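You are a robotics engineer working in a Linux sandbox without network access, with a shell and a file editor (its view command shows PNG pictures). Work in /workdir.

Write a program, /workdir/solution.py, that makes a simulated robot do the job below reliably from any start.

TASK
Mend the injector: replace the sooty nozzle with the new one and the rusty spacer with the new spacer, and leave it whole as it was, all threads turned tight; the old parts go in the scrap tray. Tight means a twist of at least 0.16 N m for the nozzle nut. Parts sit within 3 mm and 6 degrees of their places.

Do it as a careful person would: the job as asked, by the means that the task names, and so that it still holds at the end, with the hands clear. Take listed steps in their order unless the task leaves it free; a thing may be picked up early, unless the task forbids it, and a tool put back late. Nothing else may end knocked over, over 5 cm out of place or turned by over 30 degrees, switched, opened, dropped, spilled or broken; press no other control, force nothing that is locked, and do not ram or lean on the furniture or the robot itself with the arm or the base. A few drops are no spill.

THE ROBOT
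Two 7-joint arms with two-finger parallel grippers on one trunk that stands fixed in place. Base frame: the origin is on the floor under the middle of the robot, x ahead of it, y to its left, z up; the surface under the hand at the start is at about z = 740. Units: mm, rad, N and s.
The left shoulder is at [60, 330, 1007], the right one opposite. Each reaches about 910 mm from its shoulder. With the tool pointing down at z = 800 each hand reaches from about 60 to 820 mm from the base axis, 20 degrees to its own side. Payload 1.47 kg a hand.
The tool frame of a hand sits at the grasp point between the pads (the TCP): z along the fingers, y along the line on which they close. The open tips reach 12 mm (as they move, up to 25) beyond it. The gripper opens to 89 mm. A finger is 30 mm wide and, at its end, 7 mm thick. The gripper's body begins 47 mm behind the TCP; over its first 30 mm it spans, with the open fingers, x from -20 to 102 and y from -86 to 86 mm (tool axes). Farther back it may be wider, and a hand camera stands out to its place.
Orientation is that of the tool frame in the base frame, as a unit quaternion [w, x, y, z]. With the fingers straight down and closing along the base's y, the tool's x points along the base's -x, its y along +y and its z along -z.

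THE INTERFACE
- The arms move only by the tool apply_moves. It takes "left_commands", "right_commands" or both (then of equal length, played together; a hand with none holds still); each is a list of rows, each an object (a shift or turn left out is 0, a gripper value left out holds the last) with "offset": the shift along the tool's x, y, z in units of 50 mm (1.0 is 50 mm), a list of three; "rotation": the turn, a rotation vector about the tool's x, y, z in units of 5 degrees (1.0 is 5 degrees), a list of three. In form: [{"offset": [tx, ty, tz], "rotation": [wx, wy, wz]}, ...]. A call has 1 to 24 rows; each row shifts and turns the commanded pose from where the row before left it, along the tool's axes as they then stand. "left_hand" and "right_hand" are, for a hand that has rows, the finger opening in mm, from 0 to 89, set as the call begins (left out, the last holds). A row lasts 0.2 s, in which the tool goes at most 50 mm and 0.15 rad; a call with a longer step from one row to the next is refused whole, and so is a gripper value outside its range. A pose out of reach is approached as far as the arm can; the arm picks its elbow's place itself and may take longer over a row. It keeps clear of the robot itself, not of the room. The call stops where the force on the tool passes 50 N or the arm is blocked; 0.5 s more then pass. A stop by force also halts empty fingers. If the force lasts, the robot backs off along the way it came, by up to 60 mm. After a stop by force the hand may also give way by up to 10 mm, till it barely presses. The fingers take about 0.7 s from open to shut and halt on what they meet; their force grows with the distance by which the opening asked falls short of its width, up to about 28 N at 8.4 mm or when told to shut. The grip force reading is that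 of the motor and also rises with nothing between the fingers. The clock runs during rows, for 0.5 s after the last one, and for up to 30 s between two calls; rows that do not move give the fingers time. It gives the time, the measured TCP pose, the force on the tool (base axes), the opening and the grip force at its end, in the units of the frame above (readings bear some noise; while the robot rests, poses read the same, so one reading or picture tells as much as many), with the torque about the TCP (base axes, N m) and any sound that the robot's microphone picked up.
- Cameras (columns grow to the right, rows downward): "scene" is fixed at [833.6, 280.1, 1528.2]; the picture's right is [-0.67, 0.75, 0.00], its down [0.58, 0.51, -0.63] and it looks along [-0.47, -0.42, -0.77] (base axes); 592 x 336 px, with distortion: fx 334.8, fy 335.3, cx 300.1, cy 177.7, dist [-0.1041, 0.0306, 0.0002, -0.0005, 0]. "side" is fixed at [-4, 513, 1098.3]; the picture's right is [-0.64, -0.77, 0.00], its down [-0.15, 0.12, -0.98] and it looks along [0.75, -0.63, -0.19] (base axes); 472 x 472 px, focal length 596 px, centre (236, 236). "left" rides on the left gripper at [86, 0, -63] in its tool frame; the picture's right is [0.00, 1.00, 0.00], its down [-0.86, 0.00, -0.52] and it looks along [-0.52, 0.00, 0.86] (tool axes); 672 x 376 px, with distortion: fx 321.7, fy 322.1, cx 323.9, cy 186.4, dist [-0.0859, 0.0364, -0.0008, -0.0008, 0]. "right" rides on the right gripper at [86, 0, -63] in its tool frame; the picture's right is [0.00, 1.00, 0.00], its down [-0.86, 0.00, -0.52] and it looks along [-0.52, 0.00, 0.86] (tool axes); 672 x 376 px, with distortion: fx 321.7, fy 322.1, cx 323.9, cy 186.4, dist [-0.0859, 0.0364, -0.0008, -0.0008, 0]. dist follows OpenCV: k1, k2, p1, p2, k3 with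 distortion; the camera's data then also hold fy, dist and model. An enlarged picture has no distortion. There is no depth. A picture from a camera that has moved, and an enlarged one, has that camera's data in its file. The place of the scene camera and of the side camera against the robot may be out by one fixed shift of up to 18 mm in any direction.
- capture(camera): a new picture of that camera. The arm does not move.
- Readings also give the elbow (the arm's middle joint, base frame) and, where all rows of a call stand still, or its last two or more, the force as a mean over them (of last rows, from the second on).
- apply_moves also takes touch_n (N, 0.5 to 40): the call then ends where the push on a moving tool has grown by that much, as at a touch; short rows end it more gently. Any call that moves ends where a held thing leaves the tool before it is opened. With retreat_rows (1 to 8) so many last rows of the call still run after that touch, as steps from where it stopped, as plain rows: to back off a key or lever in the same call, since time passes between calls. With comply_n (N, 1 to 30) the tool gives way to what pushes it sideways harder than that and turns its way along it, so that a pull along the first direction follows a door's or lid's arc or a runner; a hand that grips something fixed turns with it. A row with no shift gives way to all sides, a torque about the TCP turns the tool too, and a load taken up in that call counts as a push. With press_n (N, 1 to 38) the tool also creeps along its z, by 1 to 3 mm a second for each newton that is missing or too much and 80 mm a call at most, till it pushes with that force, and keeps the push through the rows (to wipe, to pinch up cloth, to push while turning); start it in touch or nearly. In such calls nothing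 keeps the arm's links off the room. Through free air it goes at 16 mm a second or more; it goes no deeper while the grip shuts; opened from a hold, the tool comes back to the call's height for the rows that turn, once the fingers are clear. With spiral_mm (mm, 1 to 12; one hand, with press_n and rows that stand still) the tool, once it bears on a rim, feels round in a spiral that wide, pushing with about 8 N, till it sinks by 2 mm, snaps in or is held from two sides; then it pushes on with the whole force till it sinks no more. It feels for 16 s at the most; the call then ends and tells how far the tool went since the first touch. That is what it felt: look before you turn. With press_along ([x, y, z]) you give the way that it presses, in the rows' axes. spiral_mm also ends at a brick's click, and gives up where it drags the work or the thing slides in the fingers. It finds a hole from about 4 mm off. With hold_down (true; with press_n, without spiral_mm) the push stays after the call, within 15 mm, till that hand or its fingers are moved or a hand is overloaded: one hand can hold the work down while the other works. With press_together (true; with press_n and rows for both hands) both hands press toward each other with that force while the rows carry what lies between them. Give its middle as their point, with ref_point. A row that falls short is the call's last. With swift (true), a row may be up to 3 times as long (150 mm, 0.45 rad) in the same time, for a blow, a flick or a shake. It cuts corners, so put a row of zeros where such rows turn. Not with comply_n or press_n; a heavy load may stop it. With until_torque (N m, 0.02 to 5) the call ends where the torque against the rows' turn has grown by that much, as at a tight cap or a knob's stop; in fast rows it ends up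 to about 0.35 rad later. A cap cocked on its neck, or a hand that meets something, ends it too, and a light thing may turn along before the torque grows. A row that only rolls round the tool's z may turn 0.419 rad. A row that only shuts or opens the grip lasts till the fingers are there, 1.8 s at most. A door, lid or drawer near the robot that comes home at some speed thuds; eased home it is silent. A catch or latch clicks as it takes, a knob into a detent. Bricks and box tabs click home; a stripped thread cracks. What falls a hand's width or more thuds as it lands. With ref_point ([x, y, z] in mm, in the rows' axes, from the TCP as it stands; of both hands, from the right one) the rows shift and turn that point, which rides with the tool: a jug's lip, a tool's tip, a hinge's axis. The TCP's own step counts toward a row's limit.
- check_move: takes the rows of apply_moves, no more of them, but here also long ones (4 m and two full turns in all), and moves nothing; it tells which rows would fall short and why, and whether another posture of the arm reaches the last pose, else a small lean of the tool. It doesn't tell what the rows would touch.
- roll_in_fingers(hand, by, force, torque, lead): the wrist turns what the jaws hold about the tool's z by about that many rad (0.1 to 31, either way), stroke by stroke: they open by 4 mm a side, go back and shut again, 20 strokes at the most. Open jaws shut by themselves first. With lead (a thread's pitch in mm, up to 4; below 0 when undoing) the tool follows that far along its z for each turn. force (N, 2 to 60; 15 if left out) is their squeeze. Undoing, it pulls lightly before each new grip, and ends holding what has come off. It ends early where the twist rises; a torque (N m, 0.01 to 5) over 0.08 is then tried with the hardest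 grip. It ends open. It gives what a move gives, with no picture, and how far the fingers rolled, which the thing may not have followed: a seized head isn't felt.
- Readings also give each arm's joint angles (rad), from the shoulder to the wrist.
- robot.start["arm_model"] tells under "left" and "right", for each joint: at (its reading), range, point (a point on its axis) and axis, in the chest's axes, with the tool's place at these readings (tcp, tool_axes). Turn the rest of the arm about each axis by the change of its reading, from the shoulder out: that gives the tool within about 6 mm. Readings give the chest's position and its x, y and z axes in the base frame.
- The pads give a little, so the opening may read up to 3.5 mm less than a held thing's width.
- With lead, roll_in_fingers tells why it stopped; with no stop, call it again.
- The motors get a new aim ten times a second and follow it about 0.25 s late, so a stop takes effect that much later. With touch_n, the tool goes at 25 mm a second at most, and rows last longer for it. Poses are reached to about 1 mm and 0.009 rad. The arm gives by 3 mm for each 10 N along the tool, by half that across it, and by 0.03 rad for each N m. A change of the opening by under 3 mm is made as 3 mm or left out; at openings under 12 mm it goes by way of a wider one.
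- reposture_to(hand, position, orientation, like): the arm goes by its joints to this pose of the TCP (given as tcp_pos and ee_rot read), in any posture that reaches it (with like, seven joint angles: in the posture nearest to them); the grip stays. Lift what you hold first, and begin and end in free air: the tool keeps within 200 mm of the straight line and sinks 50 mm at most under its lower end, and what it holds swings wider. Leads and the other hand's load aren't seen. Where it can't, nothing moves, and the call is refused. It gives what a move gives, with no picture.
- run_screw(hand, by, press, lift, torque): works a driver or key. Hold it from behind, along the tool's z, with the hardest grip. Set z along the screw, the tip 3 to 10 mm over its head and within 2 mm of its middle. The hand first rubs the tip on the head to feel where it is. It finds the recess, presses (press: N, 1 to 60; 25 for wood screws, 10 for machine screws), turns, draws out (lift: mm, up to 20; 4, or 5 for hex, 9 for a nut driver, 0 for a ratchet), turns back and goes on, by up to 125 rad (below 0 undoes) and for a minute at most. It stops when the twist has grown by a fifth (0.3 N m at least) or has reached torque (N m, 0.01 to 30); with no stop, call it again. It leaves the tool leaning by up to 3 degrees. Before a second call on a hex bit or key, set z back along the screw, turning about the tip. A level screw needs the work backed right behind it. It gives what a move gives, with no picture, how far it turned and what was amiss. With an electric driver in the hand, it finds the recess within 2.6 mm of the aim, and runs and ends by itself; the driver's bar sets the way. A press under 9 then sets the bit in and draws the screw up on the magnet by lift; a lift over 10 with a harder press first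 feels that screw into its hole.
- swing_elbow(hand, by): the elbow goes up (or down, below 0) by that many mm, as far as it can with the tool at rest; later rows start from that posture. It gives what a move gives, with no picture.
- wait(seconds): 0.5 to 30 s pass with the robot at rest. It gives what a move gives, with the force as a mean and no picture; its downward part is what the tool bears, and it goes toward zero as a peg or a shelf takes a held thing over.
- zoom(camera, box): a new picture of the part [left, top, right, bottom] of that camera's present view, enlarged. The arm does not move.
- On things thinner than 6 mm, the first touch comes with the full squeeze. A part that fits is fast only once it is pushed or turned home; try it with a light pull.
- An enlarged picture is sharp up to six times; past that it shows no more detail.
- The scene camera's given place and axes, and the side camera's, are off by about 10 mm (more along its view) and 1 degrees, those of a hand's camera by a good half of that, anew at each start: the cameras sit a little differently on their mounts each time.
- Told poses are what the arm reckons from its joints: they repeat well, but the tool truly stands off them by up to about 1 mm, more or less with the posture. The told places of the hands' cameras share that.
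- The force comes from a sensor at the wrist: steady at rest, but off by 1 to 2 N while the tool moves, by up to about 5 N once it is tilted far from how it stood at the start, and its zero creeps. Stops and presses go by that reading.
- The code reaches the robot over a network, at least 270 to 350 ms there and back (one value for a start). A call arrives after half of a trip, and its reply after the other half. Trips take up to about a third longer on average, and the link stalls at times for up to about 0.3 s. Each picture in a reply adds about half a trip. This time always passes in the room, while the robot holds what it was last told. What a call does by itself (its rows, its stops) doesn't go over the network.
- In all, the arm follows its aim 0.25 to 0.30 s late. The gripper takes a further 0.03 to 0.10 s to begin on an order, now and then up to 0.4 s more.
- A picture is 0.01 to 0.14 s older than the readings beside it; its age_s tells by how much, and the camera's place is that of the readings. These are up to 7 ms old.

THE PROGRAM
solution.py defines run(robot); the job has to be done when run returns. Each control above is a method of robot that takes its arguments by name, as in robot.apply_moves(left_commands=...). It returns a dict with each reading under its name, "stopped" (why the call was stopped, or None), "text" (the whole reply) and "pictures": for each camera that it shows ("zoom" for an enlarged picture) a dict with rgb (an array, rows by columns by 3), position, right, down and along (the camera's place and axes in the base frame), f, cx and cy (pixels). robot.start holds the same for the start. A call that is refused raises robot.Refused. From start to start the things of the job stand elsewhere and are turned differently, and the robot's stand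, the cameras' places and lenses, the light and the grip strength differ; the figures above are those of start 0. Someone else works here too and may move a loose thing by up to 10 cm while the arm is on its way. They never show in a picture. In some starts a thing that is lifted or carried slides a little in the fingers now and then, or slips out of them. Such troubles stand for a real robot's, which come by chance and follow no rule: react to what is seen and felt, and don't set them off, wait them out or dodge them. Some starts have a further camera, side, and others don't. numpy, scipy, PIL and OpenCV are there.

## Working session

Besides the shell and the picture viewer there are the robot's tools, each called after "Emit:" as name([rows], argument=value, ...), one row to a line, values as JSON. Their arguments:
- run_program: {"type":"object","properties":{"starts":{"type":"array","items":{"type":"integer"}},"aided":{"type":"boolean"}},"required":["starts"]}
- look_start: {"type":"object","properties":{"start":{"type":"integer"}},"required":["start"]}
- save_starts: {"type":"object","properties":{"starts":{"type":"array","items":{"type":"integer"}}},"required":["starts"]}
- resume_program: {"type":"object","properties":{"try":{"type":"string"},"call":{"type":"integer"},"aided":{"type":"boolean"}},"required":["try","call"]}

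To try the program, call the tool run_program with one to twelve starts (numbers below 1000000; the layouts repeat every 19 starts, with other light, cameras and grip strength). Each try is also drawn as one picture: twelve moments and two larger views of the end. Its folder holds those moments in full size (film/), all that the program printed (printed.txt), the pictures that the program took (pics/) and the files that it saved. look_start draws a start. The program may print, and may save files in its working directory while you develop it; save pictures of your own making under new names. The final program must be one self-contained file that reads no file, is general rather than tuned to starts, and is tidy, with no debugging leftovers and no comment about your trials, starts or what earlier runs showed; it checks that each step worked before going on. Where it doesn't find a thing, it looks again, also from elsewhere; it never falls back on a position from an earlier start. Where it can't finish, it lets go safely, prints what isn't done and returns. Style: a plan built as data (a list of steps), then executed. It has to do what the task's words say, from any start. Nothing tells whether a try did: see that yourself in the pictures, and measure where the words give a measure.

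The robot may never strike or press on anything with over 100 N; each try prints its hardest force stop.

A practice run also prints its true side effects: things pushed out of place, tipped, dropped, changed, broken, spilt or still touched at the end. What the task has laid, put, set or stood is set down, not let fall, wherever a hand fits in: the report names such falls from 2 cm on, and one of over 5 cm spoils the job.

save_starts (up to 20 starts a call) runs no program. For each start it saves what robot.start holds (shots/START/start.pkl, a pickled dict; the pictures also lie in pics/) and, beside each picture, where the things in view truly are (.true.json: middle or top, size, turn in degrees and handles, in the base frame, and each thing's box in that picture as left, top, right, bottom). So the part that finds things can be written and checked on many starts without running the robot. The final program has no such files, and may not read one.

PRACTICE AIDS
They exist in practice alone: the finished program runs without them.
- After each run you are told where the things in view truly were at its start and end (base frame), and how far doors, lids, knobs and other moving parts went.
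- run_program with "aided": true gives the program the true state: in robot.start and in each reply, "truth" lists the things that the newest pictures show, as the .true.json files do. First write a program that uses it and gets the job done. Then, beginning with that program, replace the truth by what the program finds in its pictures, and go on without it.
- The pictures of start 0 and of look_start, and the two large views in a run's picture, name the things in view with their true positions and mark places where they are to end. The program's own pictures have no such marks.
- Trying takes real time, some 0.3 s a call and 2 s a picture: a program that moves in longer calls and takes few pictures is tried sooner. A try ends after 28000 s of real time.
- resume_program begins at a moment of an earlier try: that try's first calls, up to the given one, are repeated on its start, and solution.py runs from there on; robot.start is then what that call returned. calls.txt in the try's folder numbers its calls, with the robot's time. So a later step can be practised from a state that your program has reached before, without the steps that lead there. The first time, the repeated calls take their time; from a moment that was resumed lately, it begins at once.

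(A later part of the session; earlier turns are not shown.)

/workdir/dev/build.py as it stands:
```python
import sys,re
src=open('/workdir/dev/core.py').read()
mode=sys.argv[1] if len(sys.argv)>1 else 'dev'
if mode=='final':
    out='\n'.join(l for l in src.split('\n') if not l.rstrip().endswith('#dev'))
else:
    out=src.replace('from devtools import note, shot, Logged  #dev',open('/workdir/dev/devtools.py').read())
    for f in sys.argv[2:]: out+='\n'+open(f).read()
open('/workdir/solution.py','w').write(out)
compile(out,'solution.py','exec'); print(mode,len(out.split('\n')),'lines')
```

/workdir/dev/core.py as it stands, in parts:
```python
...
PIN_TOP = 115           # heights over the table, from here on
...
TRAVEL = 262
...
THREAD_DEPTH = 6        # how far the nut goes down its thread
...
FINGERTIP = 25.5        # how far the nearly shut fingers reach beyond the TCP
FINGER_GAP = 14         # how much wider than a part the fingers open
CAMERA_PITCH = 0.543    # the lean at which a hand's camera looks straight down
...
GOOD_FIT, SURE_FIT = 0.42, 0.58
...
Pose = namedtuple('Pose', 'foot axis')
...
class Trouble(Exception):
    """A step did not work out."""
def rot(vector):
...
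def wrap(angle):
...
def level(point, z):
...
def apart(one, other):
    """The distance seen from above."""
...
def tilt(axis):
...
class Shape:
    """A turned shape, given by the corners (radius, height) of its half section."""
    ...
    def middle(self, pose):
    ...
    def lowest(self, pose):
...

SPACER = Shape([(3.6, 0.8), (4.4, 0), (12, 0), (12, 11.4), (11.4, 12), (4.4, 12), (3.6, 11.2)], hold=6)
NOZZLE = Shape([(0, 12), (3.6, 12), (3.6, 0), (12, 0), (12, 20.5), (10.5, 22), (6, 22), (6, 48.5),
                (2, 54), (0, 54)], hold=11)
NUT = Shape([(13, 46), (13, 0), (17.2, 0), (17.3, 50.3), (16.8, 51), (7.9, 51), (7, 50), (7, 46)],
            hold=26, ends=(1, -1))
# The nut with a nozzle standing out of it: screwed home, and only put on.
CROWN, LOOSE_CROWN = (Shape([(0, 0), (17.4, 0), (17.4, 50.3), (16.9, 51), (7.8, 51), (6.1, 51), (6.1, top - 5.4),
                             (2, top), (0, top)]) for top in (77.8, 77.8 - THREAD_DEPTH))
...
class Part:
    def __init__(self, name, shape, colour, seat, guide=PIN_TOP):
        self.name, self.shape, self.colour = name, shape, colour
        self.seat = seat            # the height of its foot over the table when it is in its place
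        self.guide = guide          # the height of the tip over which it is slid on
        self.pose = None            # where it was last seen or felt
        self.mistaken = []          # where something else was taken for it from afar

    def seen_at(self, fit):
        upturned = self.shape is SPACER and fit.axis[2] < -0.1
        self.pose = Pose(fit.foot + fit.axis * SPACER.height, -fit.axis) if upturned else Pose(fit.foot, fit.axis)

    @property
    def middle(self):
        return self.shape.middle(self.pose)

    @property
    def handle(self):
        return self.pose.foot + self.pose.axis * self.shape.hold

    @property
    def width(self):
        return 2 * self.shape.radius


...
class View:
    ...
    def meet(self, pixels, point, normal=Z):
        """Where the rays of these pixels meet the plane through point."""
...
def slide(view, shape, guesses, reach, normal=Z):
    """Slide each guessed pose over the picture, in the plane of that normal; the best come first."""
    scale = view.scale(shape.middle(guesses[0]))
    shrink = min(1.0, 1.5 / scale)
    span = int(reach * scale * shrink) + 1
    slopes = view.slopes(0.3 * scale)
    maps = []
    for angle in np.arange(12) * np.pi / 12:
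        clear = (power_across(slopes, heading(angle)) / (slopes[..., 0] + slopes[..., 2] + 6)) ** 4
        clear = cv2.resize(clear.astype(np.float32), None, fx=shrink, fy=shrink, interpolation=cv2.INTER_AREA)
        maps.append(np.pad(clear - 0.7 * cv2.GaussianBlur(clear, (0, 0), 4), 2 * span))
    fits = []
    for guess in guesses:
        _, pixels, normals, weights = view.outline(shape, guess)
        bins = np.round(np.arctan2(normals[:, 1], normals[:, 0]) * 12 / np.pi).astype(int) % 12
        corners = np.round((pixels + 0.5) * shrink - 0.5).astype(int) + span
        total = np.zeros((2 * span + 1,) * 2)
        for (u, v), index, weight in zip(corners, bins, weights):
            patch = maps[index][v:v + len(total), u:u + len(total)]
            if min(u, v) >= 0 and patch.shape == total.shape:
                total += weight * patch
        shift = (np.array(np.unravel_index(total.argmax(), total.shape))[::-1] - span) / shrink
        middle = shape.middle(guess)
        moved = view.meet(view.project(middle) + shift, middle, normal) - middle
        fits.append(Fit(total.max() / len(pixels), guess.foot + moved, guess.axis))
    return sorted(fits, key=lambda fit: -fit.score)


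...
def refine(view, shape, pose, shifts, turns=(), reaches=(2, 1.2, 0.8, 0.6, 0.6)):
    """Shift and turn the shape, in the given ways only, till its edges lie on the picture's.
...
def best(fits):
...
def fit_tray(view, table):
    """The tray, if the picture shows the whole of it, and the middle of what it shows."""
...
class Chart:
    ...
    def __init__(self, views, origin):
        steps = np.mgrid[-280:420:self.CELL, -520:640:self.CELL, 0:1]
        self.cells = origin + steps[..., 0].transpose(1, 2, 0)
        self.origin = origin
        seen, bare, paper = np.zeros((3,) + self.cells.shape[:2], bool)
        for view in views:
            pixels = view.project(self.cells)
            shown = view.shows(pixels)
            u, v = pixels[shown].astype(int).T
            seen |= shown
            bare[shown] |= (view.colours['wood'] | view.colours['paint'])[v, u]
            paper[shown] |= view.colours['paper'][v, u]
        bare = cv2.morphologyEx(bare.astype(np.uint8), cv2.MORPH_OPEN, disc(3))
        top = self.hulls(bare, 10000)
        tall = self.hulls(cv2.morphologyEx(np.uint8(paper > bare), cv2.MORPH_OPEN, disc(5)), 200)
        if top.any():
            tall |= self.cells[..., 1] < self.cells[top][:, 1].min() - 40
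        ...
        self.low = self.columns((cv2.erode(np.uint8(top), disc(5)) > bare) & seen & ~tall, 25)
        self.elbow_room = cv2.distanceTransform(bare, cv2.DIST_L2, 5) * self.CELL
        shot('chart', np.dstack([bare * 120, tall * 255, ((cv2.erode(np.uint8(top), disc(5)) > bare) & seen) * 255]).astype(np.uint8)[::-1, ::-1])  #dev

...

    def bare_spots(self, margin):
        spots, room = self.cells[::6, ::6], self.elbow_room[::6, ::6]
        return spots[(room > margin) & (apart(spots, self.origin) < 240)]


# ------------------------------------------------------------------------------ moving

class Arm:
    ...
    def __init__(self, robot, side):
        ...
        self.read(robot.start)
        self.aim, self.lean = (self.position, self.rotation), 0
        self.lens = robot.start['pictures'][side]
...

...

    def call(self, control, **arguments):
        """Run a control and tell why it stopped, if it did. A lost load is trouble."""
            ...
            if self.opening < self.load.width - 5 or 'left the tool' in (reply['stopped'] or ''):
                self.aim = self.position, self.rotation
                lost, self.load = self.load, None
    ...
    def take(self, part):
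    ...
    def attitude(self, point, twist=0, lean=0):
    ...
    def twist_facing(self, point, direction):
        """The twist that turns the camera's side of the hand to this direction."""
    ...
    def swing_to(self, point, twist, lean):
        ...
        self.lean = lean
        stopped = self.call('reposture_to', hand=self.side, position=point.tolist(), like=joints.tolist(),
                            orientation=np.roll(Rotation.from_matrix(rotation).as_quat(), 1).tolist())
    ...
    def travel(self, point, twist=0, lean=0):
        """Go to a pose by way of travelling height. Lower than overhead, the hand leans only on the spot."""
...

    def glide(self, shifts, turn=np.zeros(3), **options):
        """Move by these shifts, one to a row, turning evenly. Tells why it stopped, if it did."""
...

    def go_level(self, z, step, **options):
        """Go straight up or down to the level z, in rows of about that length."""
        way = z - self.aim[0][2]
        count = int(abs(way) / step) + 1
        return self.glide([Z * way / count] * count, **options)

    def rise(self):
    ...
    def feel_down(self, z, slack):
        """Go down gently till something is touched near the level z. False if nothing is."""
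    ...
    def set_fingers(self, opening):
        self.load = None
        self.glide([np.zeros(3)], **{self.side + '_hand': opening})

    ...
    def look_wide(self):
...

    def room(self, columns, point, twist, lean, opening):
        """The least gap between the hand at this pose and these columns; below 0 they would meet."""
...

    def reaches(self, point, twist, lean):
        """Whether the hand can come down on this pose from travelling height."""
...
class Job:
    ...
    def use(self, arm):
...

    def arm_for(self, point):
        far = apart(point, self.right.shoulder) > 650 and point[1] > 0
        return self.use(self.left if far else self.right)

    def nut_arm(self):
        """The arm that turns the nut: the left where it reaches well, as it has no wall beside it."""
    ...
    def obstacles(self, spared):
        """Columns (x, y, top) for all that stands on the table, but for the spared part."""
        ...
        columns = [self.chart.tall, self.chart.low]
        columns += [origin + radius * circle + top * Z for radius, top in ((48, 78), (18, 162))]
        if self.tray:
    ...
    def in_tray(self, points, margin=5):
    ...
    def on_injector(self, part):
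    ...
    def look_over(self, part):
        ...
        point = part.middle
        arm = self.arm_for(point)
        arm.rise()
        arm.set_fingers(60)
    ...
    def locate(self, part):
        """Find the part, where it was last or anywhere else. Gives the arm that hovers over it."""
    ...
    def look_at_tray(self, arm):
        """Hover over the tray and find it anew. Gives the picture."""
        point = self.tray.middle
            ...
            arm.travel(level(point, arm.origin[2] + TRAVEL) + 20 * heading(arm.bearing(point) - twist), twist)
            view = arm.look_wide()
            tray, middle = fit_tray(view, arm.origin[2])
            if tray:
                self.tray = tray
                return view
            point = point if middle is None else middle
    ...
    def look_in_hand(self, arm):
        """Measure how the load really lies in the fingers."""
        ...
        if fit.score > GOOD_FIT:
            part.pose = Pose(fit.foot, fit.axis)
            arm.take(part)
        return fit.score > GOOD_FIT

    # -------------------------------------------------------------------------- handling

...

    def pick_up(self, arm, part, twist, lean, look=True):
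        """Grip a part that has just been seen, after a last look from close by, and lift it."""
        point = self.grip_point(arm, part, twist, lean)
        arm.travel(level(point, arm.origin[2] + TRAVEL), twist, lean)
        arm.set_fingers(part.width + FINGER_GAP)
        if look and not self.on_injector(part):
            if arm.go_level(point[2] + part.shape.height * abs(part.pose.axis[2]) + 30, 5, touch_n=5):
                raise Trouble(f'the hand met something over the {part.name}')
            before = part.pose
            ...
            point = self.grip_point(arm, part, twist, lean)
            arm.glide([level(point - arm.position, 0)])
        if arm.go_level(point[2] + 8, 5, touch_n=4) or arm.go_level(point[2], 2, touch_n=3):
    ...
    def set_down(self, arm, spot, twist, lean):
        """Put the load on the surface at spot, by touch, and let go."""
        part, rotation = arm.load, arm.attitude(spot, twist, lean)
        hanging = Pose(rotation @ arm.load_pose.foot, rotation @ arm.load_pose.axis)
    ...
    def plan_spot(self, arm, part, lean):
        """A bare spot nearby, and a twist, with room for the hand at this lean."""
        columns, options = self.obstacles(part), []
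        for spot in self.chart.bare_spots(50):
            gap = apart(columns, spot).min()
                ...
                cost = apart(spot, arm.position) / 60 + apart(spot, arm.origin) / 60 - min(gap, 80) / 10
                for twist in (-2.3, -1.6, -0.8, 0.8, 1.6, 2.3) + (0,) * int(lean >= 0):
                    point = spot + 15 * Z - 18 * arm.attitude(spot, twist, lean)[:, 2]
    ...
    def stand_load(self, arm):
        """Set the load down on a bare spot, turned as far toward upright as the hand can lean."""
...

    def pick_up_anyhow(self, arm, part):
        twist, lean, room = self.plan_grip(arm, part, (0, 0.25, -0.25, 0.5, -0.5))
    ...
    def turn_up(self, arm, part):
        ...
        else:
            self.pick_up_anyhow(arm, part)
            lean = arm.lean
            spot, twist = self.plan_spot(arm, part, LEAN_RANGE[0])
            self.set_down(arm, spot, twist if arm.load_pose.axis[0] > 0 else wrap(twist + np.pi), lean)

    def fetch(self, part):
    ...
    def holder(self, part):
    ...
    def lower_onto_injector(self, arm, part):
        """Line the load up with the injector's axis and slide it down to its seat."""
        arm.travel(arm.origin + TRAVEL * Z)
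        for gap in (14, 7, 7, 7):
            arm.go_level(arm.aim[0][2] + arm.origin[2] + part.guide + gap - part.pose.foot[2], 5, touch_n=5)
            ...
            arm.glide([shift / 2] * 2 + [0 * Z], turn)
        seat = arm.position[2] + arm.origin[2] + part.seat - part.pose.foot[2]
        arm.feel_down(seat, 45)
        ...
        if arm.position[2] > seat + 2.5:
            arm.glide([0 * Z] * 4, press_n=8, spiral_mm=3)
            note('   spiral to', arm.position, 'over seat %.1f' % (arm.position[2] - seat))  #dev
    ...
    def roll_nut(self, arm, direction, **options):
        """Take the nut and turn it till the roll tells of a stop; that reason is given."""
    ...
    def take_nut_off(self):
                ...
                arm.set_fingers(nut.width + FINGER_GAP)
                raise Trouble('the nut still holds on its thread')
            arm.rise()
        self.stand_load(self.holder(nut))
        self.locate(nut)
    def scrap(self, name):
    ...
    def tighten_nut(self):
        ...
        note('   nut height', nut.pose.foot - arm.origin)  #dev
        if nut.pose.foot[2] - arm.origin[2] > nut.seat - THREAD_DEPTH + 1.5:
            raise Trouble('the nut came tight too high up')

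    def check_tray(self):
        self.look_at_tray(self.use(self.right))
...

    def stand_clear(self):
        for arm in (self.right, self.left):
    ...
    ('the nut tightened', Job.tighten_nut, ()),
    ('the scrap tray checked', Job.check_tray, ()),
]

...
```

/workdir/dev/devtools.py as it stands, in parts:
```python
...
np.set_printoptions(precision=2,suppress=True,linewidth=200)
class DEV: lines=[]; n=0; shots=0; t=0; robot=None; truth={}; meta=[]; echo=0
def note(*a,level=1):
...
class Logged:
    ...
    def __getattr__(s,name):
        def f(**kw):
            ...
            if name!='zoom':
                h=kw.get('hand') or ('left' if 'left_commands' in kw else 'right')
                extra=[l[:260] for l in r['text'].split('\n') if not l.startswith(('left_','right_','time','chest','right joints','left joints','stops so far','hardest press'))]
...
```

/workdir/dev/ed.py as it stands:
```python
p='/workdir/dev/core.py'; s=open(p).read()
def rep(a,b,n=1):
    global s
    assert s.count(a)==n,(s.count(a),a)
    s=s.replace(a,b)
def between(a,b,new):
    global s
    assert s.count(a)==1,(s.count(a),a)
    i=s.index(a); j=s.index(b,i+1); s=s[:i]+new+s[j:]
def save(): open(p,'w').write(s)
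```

View /workdir/view/a.png

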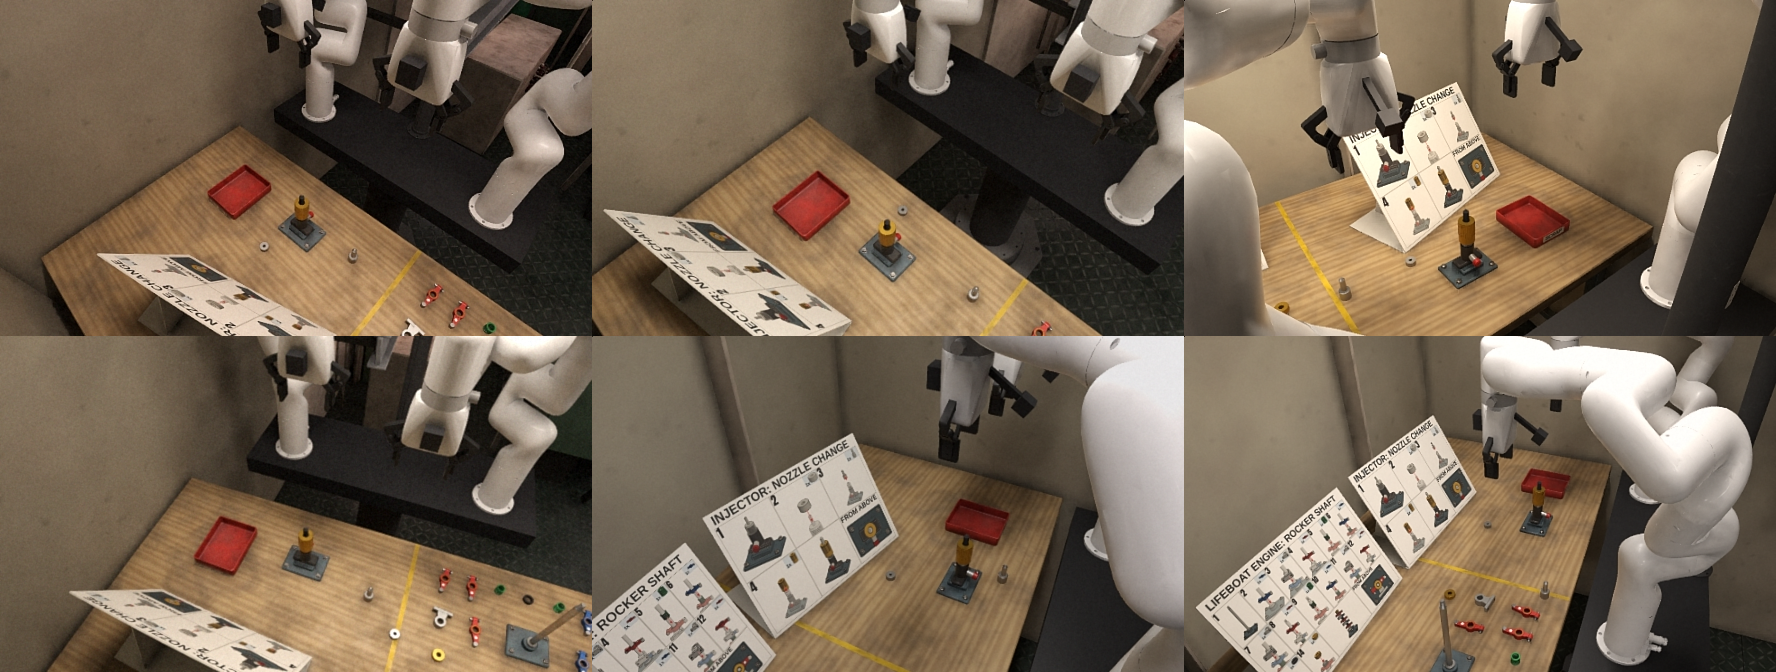

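```bash
cd /workdir; cp dev/core.py dev/core_v14.py; cat > dev/e1.py <<'EOF'
import sys; sys.path.insert(0,'dev')
from ed import *
rep("""FINGER_GAP = 14 ""","""CLEARANCE = 12          # how far over things a load is carried
FINGER_GAP = 14 """)
rep("""SPACER = Shape([(3.6, 0.8), (4.4, 0), (12, 0), (12, 11.4), (11.4, 12), (4.4, 12), (3.6, 11.2)], hold=6)
NOZZLE = Shape([(0, 12), (3.6, 12), (3.6, 0), (12, 0), (12, 20.5), (10.5, 22), (6, 22), (6, 48.5),
                (2, 54), (0, 54)], hold=11)
NUT = Shape([(13, 46), (13, 0), (17.2, 0), (17.3, 50.3), (16.8, 51), (7.9, 51), (7, 50), (7, 46)],
            hold=26, ends=(1, -1))""","""SPACER = Shape([(3.4, 1), (4.4, 0), (12, 0), (12, 11.4), (11.5, 11.9), (4.4, 11.9), (3.4, 10.9)], hold=6)
NOZZLE = Shape([(0, 12), (3.4, 12), (3.4, 0), (12, 0), (12, 20.4), (10.6, 21.8), (6.1, 21.8), (6.1, 48.6),
                (2, 54), (0, 54)], hold=11)
NUT = Shape([(13, 46), (13, 0), (17.4, 0), (17.4, 50.3), (16.9, 51), (7.9, 51), (7, 50), (7, 46)],
            hold=26, ends=(1, -1))""")
# chart: distance from the edges
rep("""        self.elbow_room = cv2.distanceTransform(bare, cv2.DIST_L2, 5) * self.CELL
""","""        self.elbow_room, self.inland = (cv2.distanceTransform(np.uint8(mask), cv2.DIST_L2, 5) * self.CELL
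                                        for mask in (bare, top))
""")
between("    def bare_spots(self, margin):","\n\n# ---","""    def bare_spots(self, margin):
        \"\"\"Spots near the injector with that much bare table round them, and how far from its edges they lie.\"\"\"
        spots = self.cells[::6, ::6]
        bare = (self.elbow_room[::6, ::6] > margin) & (apart(spots, self.origin) < 240)
        return zip(spots[bare], self.inland[::6, ::6][bare])
""")
between("    def glide(self, shifts","    def go_level","""    def follow(self, poses, **options):
        \"\"\"Move through these poses (position, rotation), one to a row. Tells why it stopped, if it did.\"\"\"
        for first in range(0, len(poses), 24):
            (position, rotation), rows = self.aim, []
            for pose in poses[first:first + 24]:
                turn = Rotation.from_matrix(rotation.T @ pose[1]).as_rotvec(degrees=True)
                rows.append({'offset': ((pose[0] - position) @ rotation / 50).tolist(), 'rotation': (turn / 5).tolist()})
                position, rotation = pose
            stopped = self.call('apply_moves', **{self.side + '_commands': rows}, **options)
            astray = stopped or options.get('press_n') or np.linalg.norm(position - self.position) > 3
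            self.aim = (self.position, self.rotation) if astray else (position, rotation)
            if stopped:
                return stopped
        return None

    def glide(self, shift, turn=np.zeros(3), rows=1, **options):
        \"\"\"Shift and turn evenly, in that many rows.\"\"\"
        position, rotation = self.aim
        shares = np.arange(1, rows + 1) / rows
        return self.follow([(position + share * shift, rot(share * turn) @ rotation) for share in shares], **options)

""")
rep("""        count = int(abs(way) / step) + 1
        return self.glide([Z * way / count] * count, **options)
""","""        return self.glide(Z * way, rows=int(abs(way) / step) + 1, **options)

    def carry(self, columns, point, twist, lean):
        \"\"\"Take the load slowly to over this point, no higher than the columns on the way call for.\"\"\"
        position, rotation = self.aim
        wrist = self.sign * self.joints[6]
        start = np.r_[position[:2], wrist + wrap(self.twist_facing(position, rotation[:, 0]) - wrist), self.lean]
        end = np.r_[point[:2], twist, lean]
        steps = np.arange(int(np.abs((end - start) / [4, 4, 0.05, 0.03]).max()) + 2)
        way = np.linspace(start, end, len(steps))
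        levels = np.array([self.lowest_level(columns, stage[:2], *stage[2:]) for stage in way])
        levels = np.minimum(np.maximum.accumulate(levels), np.maximum.accumulate(levels[::-1])[::-1])
        levels = (levels - 6 * np.abs(steps - steps[:, None])).max(1)
        poses = [(level(stage, z), self.attitude(stage, *stage[2:])) for stage, z in zip(way, levels)]
        note('   carry', self.load.name, start, end, (levels - self.origin[2])[::6].round())  #dev
        stopped = self.go_level(levels[0], 5, touch_n=10) or self.follow(poses, touch_n=10)
        if stopped or apart(self.position, point) > 5:
            self.lean = np.arctan2(self.rotation[2, 0], -self.rotation[2, 2])
            raise Trouble(f'the {self.load.name} met something on its way')
        self.lean = lean
""")
rep("""self.glide([np.zeros(3)], **{self.side + '_hand': opening})""","""self.follow([self.aim], **{self.side + '_hand': opening})""")
between("    def room(self, columns","    def reaches(","""    def bulk(self, point, twist, lean, opening):
        \"\"\"The hand at this pose as a heap of balls: their centres and radii.\"\"\"
        finger = [(x, opening / 2 + y, z, r) for x, y, z, r in
                  [(-9, 3, 20, 6), (0, 3, 20, 6), (9, 3, 20, 6), (-7, 7, 5, 9), (7, 7, 5, 9),
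                   (0, 12, -18, 17), (0, 20, -50, 24)]]
        body = [(0, 22, -80, 38), (0, 0, -125, 46), (-45, 0, -125, 30), (0, 0, -185, 50), (0, 0, -245, 60),
                (-70, 0, -245, 60 * (lean > 0)), (88, 0, -66, 24), (55, 0, -85, 24)]
        balls = np.array(finger + body, float)
        balls = np.vstack([balls, balls * [1, -1, 1, 1]])
        return point + balls[:, :3] @ self.attitude(point, twist, lean).T, balls[:, 3]

    def room(self, columns, point, twist, lean, opening):
        \"\"\"The least gap between the hand at this pose and these columns; below 0 they would meet.\"\"\"
        centres, radii = self.bulk(point, twist, lean, opening)
        columns = columns[apart(columns, point) < 200 + 200 * abs(lean)]
        over = np.maximum(centres[:, None, 2] - columns[:, 2], 0)
        return (np.hypot(apart(centres[:, None], columns), over) - radii[:, None]).min(initial=100)

    def hanging(self, point, twist, lean):
        \"\"\"The load's pose with the hand at this pose.\"\"\"
        rotation = self.attitude(point, twist, lean)
        return Pose(point + rotation @ self.load_pose.foot, rotation @ self.load_pose.axis)

    def lowest_level(self, columns, point, twist, lean):
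        \"\"\"The lowest level over this point at which hand and load clear the table and these columns.\"\"\"
        point, shape, table = level(point, 0), self.load.shape, self.origin[2]
        columns = columns[apart(columns, point) < 200 + 200 * abs(lean)]
        centres, radii = self.bulk(point, twist, lean, self.opening)
        depths = (radii[:, None] + CLEARANCE) ** 2 - apart(centres[:, None], columns) ** 2
        rests = np.where(depths > 0, columns[:, 2] + np.sqrt(np.abs(depths)), 0).max(1, initial=0)
        hand = (np.maximum(rests, table + radii + CLEARANCE) - centres[:, 2]).max()
        pose = self.hanging(point, twist, lean)
        span = shape.radius + shape.height / 2 * np.sin(tilt(pose.axis)) + CLEARANCE
        under = columns[apart(columns, shape.middle(pose)) < span, 2].max(initial=table)
        return max(hand, under + CLEARANCE - shape.lowest(pose))

""")
rep("((48, 78), (18, 162))]","((48, 78), (32, 78), (16, 95), (4, PIN_TOP))]")
between("    def arm_for(self, point):","    def nut_arm","""    def arm_for(self, point):
        return self.left if apart(point, self.right.shoulder) > 650 and point[1] > 0 else self.right

""")
rep("arm = self.arm_for(point)\n","arm = self.use(self.arm_for(point))\n")
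# on the injector: a fit held to the axis is preferred
rep("""            fits = []
            for shape in (CROWN, LOOSE_CROWN) if part is self.nut else (part.shape,):
                slid = slide(view, shape, [Pose(seat.foot + 6 * Z, Z)], 18, arm.rotation[:, 0])[0]
                fits += [refine(view, shape, pose, [X, Y, Z], [X, Y]) for pose in (slid, seat)]
            fit = best(fits)
""","""            free, snug = [], []
            for shape in (CROWN, LOOSE_CROWN) if part is self.nut else (part.shape,):
                slid = slide(view, shape, [Pose(seat.foot + 6 * Z, Z)], 18, arm.rotation[:, 0])[0]
                free += [refine(view, shape, pose, [X, Y, Z], [X, Y]) for pose in (slid, seat)]
                snug += [refine(view, shape, pose, [Z, arm.rotation[:, 1]]) for pose in (slid, seat)]
            note('   free', best(free), 'snug', best(snug))  #dev
            fit = best(snug) if best(snug).score > max(best(free).score - 0.1, GOOD_FIT) else best(free)
""")
rep("""            part.pose = Pose(fit.foot, fit.axis)
            arm.take(part)
""","""            # A shiny part mirrors the dark fingers at its sides, so it looks slimmer, and farther, than it is.
            part.pose = Pose(fit.foot - 0.018 * (part.shape.middle(fit) - view.eye), fit.axis)
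            arm.take(part)
""")
rep("arm.glide([level(point - arm.position, 0)])","arm.glide(level(point - arm.aim[0], 0))")
rep('''after a last look from close by, and lift it."""''','''after a last look from close by."""''')
rep("def pick_up(self, arm, part, twist, lean, look=True):","def pick_up(self, arm, part, twist, lean):")
rep("if look and not self.on_injector(part):","if not self.on_injector(part):")
rep("""        arm.take(part)
        arm.rise()

    def set_down""","""        arm.take(part)

    def set_down""")
between("        part, rotation = arm.load, arm.attitude(spot, twist, lean)","        arm.set_fingers(part.width + FINGER_GAP)\n        arm.rise()\n\n    def plan_spot","""        part, pose = arm.load, arm.hanging(spot, twist, lean)
        fingers = FINGERTIP * np.cos(lean) + 13.5 * abs(np.sin(lean))
        point = level(2 * spot - part.shape.middle(pose), spot[2] + max(spot[2] - part.shape.lowest(pose), fingers))
        arm.carry(self.obstacles(part), point, twist, lean)
        touched = arm.feel_down(point[2], 10)
        note('   set down', part.name, 'expected', point, 'got', arm.position, touched)  #dev
        if not touched or arm.position[2] > point[2] + 10:
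            self.chart.low = np.vstack([self.chart.low, level(spot, part.shape.lowest(part.pose))])
            raise Trouble(f'the {part.name} did not come to rest where it should')
""")
between("        for spot in self.chart.bare_spots(50):","                for twist in (-2.3","""        for spot, inland in self.chart.bare_spots(44):
            gap = apart(columns, spot).min()
            if gap > 44 and 340 < apart(spot, self.arm_for(spot).shoulder) < 645:
                way = apart(spot, arm.position) + apart(spot, arm.origin)
                cost = way / 60 - min(gap, 80) / 10 - min(inland, 190) / 12
""")
rep('"""A bare spot nearby, and a twist, with room for the hand at this lean."""','"""A bare spot nearby and far from the edges, and a twist with room for the hand at this lean."""')
between("        arm.travel(arm.origin + TRAVEL * Z)\n        for gap in (14","        seat = arm.position[2]","""        arm.carry(self.obstacles(part), arm.origin, 0, 0)
        for _ in range(2):
            if not self.look_in_hand(arm) or tilt(part.pose.axis) > 0.14:
                self.stand_load(arm)
                raise Trouble(f'the {part.name} lay askew in the fingers')
            position, rotation = arm.aim
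            axis = rotation @ arm.load_pose.axis
            turn = np.cross(axis, Z) * (tilt(axis) > 0.025)
            shift = arm.origin + (part.guide + 7) * Z - position - rot(turn) @ rotation @ arm.load_pose.foot
            note('   align', shift, np.degrees(turn))  #dev
            arm.glide(shift, turn, int(np.linalg.norm(shift) / 4) + 2, touch_n=5)
""")
rep("arm.glide([0 * Z] * 4, press_n=8, spiral_mm=3)","arm.glide(0 * Z, rows=4, press_n=8, spiral_mm=3)")
rep("""                raise Trouble('the nut still holds on its thread')
            arm.rise()
""","""                raise Trouble('the nut still holds on its thread')
""")
rep("""            self.pick_up_anyhow(arm, part)
        arm = self.holder(part)
        if arm is self.left:""","""            self.pick_up_anyhow(arm, part)
        else:
            self.look_at_tray(self.holder(part))
        arm = self.holder(part)
        if arm is self.left:""")
rep("""        lean = arm.lean
        self.look_at_tray(arm)
        columns, options""","""        lean = arm.lean
        columns, options""")
rep("""        if nut.pose.foot[2] - arm.origin[2] > nut.seat - THREAD_DEPTH + 1.5:
            raise""","""        if nut.pose.foot[2] - arm.origin[2] > nut.seat - THREAD_DEPTH / 2:
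            self.roll_nut(arm, -1)
            arm.set_fingers(60)
            raise""")
save()
EOF
python dev/e1.py && grep -n "glide(\[" dev/core.py; sed -n '/def scrap/,/def fit(/p' dev/core.py
```

```text
    def scrap(self, name):
        part = self.parts[name]
        if not self.holder(part):
            arm = self.locate(part)
            if self.in_tray(part.middle):
                return
            self.pick_up_anyhow(arm, part)
        else:
            self.look_at_tray(self.holder(part))
        arm = self.holder(part)
        if arm is self.left:
            self.stand_load(arm)
            raise Trouble(f'the {name} had to be brought nearer first')
        lean = arm.lean
        columns, options = self.obstacles(part), []
        for along in (-32, 32):
            spot = self.tray.middle + along * self.tray.axes[0]
            for way in (1, -1):
                twist = arm.twist_facing(spot, way * self.tray.axes[0])
                room = arm.room(columns, spot + 28 * Z, twist, lean, part.width + FINGER_GAP)
                if arm.reaches(spot + 28 * Z, twist, lean):
                    options.append((min(room, apart(columns, spot).min() - 20, 15) - abs(twist), spot, twist))
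        if not options:
            raise Trouble('the scrap tray is out of reach')
        self.set_down(arm, *max(options, key=lambda option: option[0])[1:], lean)
        self.locate(part)
        if not self.in_tray(part.middle):
            raise Trouble(f'the {name} is not in the scrap tray')

    def fit(self, name):
```

```bash
cd /workdir; cat > dev/e1.py <<'EOF'
import sys; sys.path.insert(0,'dev')
from ed import *
rep("self.aim, self.lean = (self.position, self.rotation), 0","self.aim = self.position, self.rotation")
rep("""    def call(self, control""","""    @property
    def lean(self):
        lean = np.arctan2(self.aim[1][2, 0], -self.aim[1][2, 2])
        return lean * (abs(lean) > 0.05)

    def call(self, control""")
rep("""        self.lean = lean
        stopped = self.call('reposture_to'""","""        stopped = self.call('reposture_to'""")
rep("""            self.lean = np.arctan2(self.rotation[2, 0], -self.rotation[2, 2])
""","")
rep("""met something on its way')
        self.lean = lean
""","""met something on its way')
""")
rep("""        levels = (levels - 6 *""","""        levels[0] = max(levels[0], position[2])
        levels = (levels - 6 *""")
rep("""    @property
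    def width(self):""","""    @property
    def worn(self):
        return self.colour in ('soot', 'rust')

    @property
    def width(self):""")
rep("""            gap = apart(columns, spot).min()
            if gap > 44 and 340 < apart(spot, self.arm_for(spot).shoulder) < 645:""","""            gap, taker = apart(columns, spot).min(), self.right if part.worn else self.arm_for(spot)
            if gap > 44 and 340 < apart(spot, taker.shoulder) < 645:""")
between("    def scrap(self, name):","    def fit(self, name):","""    def scrap(self, name):
        part = self.parts[name]
        for _ in range(5):
            if self.left.load:
                self.stand_load(self.left)
            self.look_at_tray(self.use(self.right))
            if not self.holder(part):
                arm = self.locate(part)
                if self.in_tray(part.middle):
                    return
                self.pick_up_anyhow(arm, part)
            if self.right.load:
                self.lay_in_tray(self.right)
        raise Trouble(f'the {name} does not stay in the scrap tray')

""")
rep("""    def pick_up_anyhow(self""","""    def lay_in_tray(self, arm):
        \"\"\"Set the load down in the emptier half of the tray.\"\"\"
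        columns, options = self.obstacles(arm.load), []
        for along in (-32, 32):
            spot = self.tray.middle + along * self.tray.axes[0]
            for way in (1, -1):
                twist = arm.twist_facing(spot, way * self.tray.axes[0])
                room = arm.room(columns, spot + 28 * Z, twist, arm.lean, arm.load.width + FINGER_GAP)
                if arm.reaches(spot + 28 * Z, twist, arm.lean):
                    options.append((min(room, apart(columns, spot).min() - 20, 15) - abs(twist), spot, twist))
        if not options:
            raise Trouble('the scrap tray is out of reach')
        self.set_down(arm, *max(options, key=lambda option: option[0])[1:], arm.lean)

    def pick_up_anyhow(self""")
between("    def check_tray(self):","    def stand_clear","")
rep("""    ('the scrap tray checked', Job.check_tray, ()),
""","""    ('the sooty nozzle still in the tray', Job.scrap, ('sooty nozzle',)),
    ('the rusty spacer still in the tray', Job.scrap, ('rusty spacer',)),
""")
rep('''"""Hover over the tray and find it anew. Gives the picture."""''','''"""Hover over the tray and find it anew."""''')
rep("""            view = arm.look_wide()
            tray, middle = fit_tray(view, arm.origin[2])
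            if tray:
                self.tray = tray
                return view""","""            tray, middle = fit_tray(arm.look_wide(), arm.origin[2])
            if tray:
                self.tray = tray
                return""")
save()
EOF
python dev/e1.py && grep -n "\.lean" dev/core.py; sed -i "s/h=kw.get('hand') or ('left' if 'left_commands' in kw else 'right')/h=kw.get('hand') or ('left' if 'left_commands' in kw else 'right' if 'right_commands' in kw else DEV.h); DEV.h=h/; s/meta=\[\]; echo=0/meta=[]; echo=0; h='right'/" dev/devtools.py; python dev/build.py dev
```

```text
559:        if self.lean and self.position[2] < ceiling:
562:        start = np.r_[self.position, self.sign * self.joints[6], self.lean]
603:        start = np.r_[position[:2], wrist + wrap(self.twist_facing(position, rotation[:, 0]) - wrist), self.lean]
1125:                room = arm.room(columns, spot + 28 * Z, twist, arm.lean, arm.load.width + FINGER_GAP)
1126:                if arm.reaches(spot + 28 * Z, twist, arm.lean):
1130:        self.set_down(arm, *max(options, key=lambda option: option[0])[1:], arm.lean)
1146:            lean = arm.lean
1160:            if not arm.lean:
dev 1362 lines
```

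Emit:
run_program(starts=[0,1,7,9], aided=true)

```text
start 0: the program ran to its end; ended at 1589 s after 635 calls; force stops 0; side effects: none; picture: runs/015_start0/film.png
truly, at the start (base frame, mm): new spacer middle [579.0, -68.0, 746.0], turned 162.0 degrees; new nozzle middle [449.0, 122.0, 767.0], turned -9.0 degrees; nozzle nut middle [475.0, -30.0, 849.0], turned -90.0 degrees; sooty nozzle middle [475.0, -30.0, 874.0], turned -90.0 degrees; scrap tray top [505.0, -250.0, 744.0], turned -90.0 degrees; scrap tray middle [505.0, -250.0, 755.0], turned -90.0 degrees
truly, at the end (base frame, mm): new spacer middle [475.0, -30.0, 841.0], turned -130.0 degrees; new nozzle middle [475.0, -30.0, 874.0], turned -45.0 degrees; nozzle nut middle [475.0, -30.0, 849.0], turned -83.0 degrees; sooty nozzle middle [538.0, -250.0, 771.0], turned -127.0 degrees; rusty spacer middle [474.0, -249.0, 750.0], turned -127.0 degrees; scrap tray top [505.0, -250.0, 744.0], turned -90.0 degrees; scrap tray middle [505.0, -250.0, 755.0], turned -90.0 degrees; exhaust rocker middle [399.0, 396.0, 747.0], turned 2.0 degrees; exhaust rocker middle [401.0, 325.0, 747.0], turned -6.0 degrees; spacer spring middle [380.0, 465.0, 750.0], turned -90.0 degrees; shaft pedestal middle [511.0, 331.0, 749.0], turned -96.0 degrees; end collar middle [380.0, 540.0, 744.0], turned -90.0 degrees; exhaust rocker middle [514.0, 416.0, 747.0], turned 7.0 degrees
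take_nut_off: the nut did not come to rest where it should
take_nut_off: the nut did not come to rest where it should
take_nut_off: the nut did not come to rest where it should
take_nut_off: the nut met something on its way
take_nut_off: the nut slipped out of the fingers
fit: the nut slipped out of the fingers
fit: stopped in row 4 (right hand): the held thing left the tool; the commanded pose is now the measured one
fit: the nut would not stand upright
The injector is mended and the old parts are in the scrap tray.

start 1: the program ran to its end; ended at 958 s after 333 calls; force stops 0; side effects: none; picture: runs/015_start1/film.png
truly, at the start (base frame, mm): new spacer middle [464.0, -81.0, 746.0], turned -3.0 degrees; new nozzle middle [523.0, 173.0, 767.0], turned 27.0 degrees; nozzle nut middle [575.0, -30.0, 849.0], turned -90.0 degrees; sooty nozzle middle [575.0, -30.0, 874.0], turned -90.0 degrees; scrap tray top [605.0, -250.0, 744.0], turned -90.0 degrees; scrap tray middle [605.0, -250.0, 755.0], turned -90.0 degrees
truly, at the end (base frame, mm): new spacer middle [575.0, -30.0, 841.0], turned -46.0 degrees; new nozzle middle [575.0, -30.0, 874.0], turned -1.0 degrees; nozzle nut middle [575.0, -30.0, 849.0], turned -139.0 degrees; sooty nozzle middle [637.0, -248.0, 771.0], turned -120.0 degrees; rusty spacer middle [573.0, -249.0, 750.0], turned -120.0 degrees; scrap tray top [605.0, -250.0, 744.0], turned -90.0 degrees; scrap tray middle [605.0, -250.0, 755.0], turned -90.0 degrees; exhaust rocker middle [499.0, 396.0, 747.0], turned 2.0 degrees; exhaust rocker middle [501.0, 325.0, 747.0], turned -6.0 degrees; spacer spring middle [480.0, 465.0, 750.0], turned -90.0 degrees
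fit: the new spacer slipped out of the fingers
The injector is mended and the old parts are in the scrap tray.

start 7: the program ran to its end; ended at 692 s after 348 calls; force stops 0; side effects: none; picture: runs/015_start7/film.png
truly, at the start (base frame, mm): new spacer middle [664.0, -119.0, 746.0], turned 46.0 degrees; new nozzle middle [512.0, -139.0, 767.0], turned 64.0 degrees; nozzle nut middle [575.0, -30.0, 849.0], turned -90.0 degrees; sooty nozzle middle [575.0, -30.0, 874.0], turned -90.0 degrees; scrap tray top [605.0, -250.0, 744.0], turned -90.0 degrees
truly, at the end (base frame, mm): new spacer middle [719.0, -53.0, 746.0], turned 44.0 degrees; new nozzle middle [512.0, -139.0, 767.0], turned 64.0 degrees; nozzle nut middle [656.0, 98.0, 765.0], turned -71.0 degrees; sooty nozzle middle [638.0, -249.0, 771.0], turned -120.0 degrees; scrap tray top [605.0, -250.0, 744.0], turned -90.0 degrees; scrap tray middle [605.0, -250.0, 755.0], turned -90.0 degrees; exhaust rocker middle [499.0, 396.0, 747.0], turned 2.0 degrees; exhaust rocker middle [501.0, 325.0, 747.0], turned -6.0 degrees; spacer spring middle [480.0, 465.0, 750.0], turned -90.0 degrees
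fit: the new spacer has moved
fit: there is no room to grip the new spacer
fit: there is no room to grip the new spacer
fit: there is no room to grip the new spacer
fit: there is no room to grip the new spacer
fit: there is no room to grip the new spacer
Not done: the new spacer fitted; the new nozzle fitted; the nut put on; the nut tightened; the sooty nozzle still in the tray; the rusty spacer still in the tray

start 9: the program ran to its end; ended at 1130 s after 334 calls; force stops 0; side effects: none; picture: runs/015_start9/film.png
truly, at the start (base frame, mm): new spacer middle [534.0, 27.0, 746.0], turned 170.0 degrees; new nozzle middle [286.0, -85.0, 767.0], turned 139.0 degrees; nozzle nut middle [375.0, -30.0, 849.0], turned -90.0 degrees; sooty nozzle middle [375.0, -30.0, 874.0], turned -90.0 degrees; scrap tray top [405.0, -250.0, 744.0], turned -90.0 degrees; scrap tray middle [405.0, -250.0, 755.0], turned -90.0 degrees
truly, at the end (base frame, mm): new spacer middle [375.0, -30.0, 841.0], turned 108.0 degrees; new nozzle middle [375.0, -30.0, 874.0], turned -2.0 degrees; nozzle nut middle [375.0, -30.0, 849.0], turned -86.0 degrees; sooty nozzle middle [438.0, -249.0, 771.0], turned -134.0 degrees; rusty spacer middle [374.0, -249.0, 750.0], turned -135.0 degrees; scrap tray top [405.0, -250.0, 744.0], turned -90.0 degrees; exhaust rocker middle [301.0, 325.0, 747.0], turned -6.0 degrees; exhaust rocker middle [299.0, 396.0, 747.0], turned 2.0 degrees; scrap tray middle [405.0, -250.0, 755.0], turned -90.0 degrees; spacer spring middle [280.0, 465.0, 750.0], turned -90.0 degrees; shaft pedestal middle [411.0, 331.0, 749.0], turned -96.0 degrees; exhaust rocker middle [414.0, 416.0, 747.0], turned 7.0 degrees; end collar middle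 [280.0, 540.0, 744.0], turned -90.0 degrees; shaft nut middle [500.0, 340.0, 747.0], turned 90.0 degrees
take_nut_off: the nut turns without end
The injector is mended and the old parts are in the scrap tray.
```

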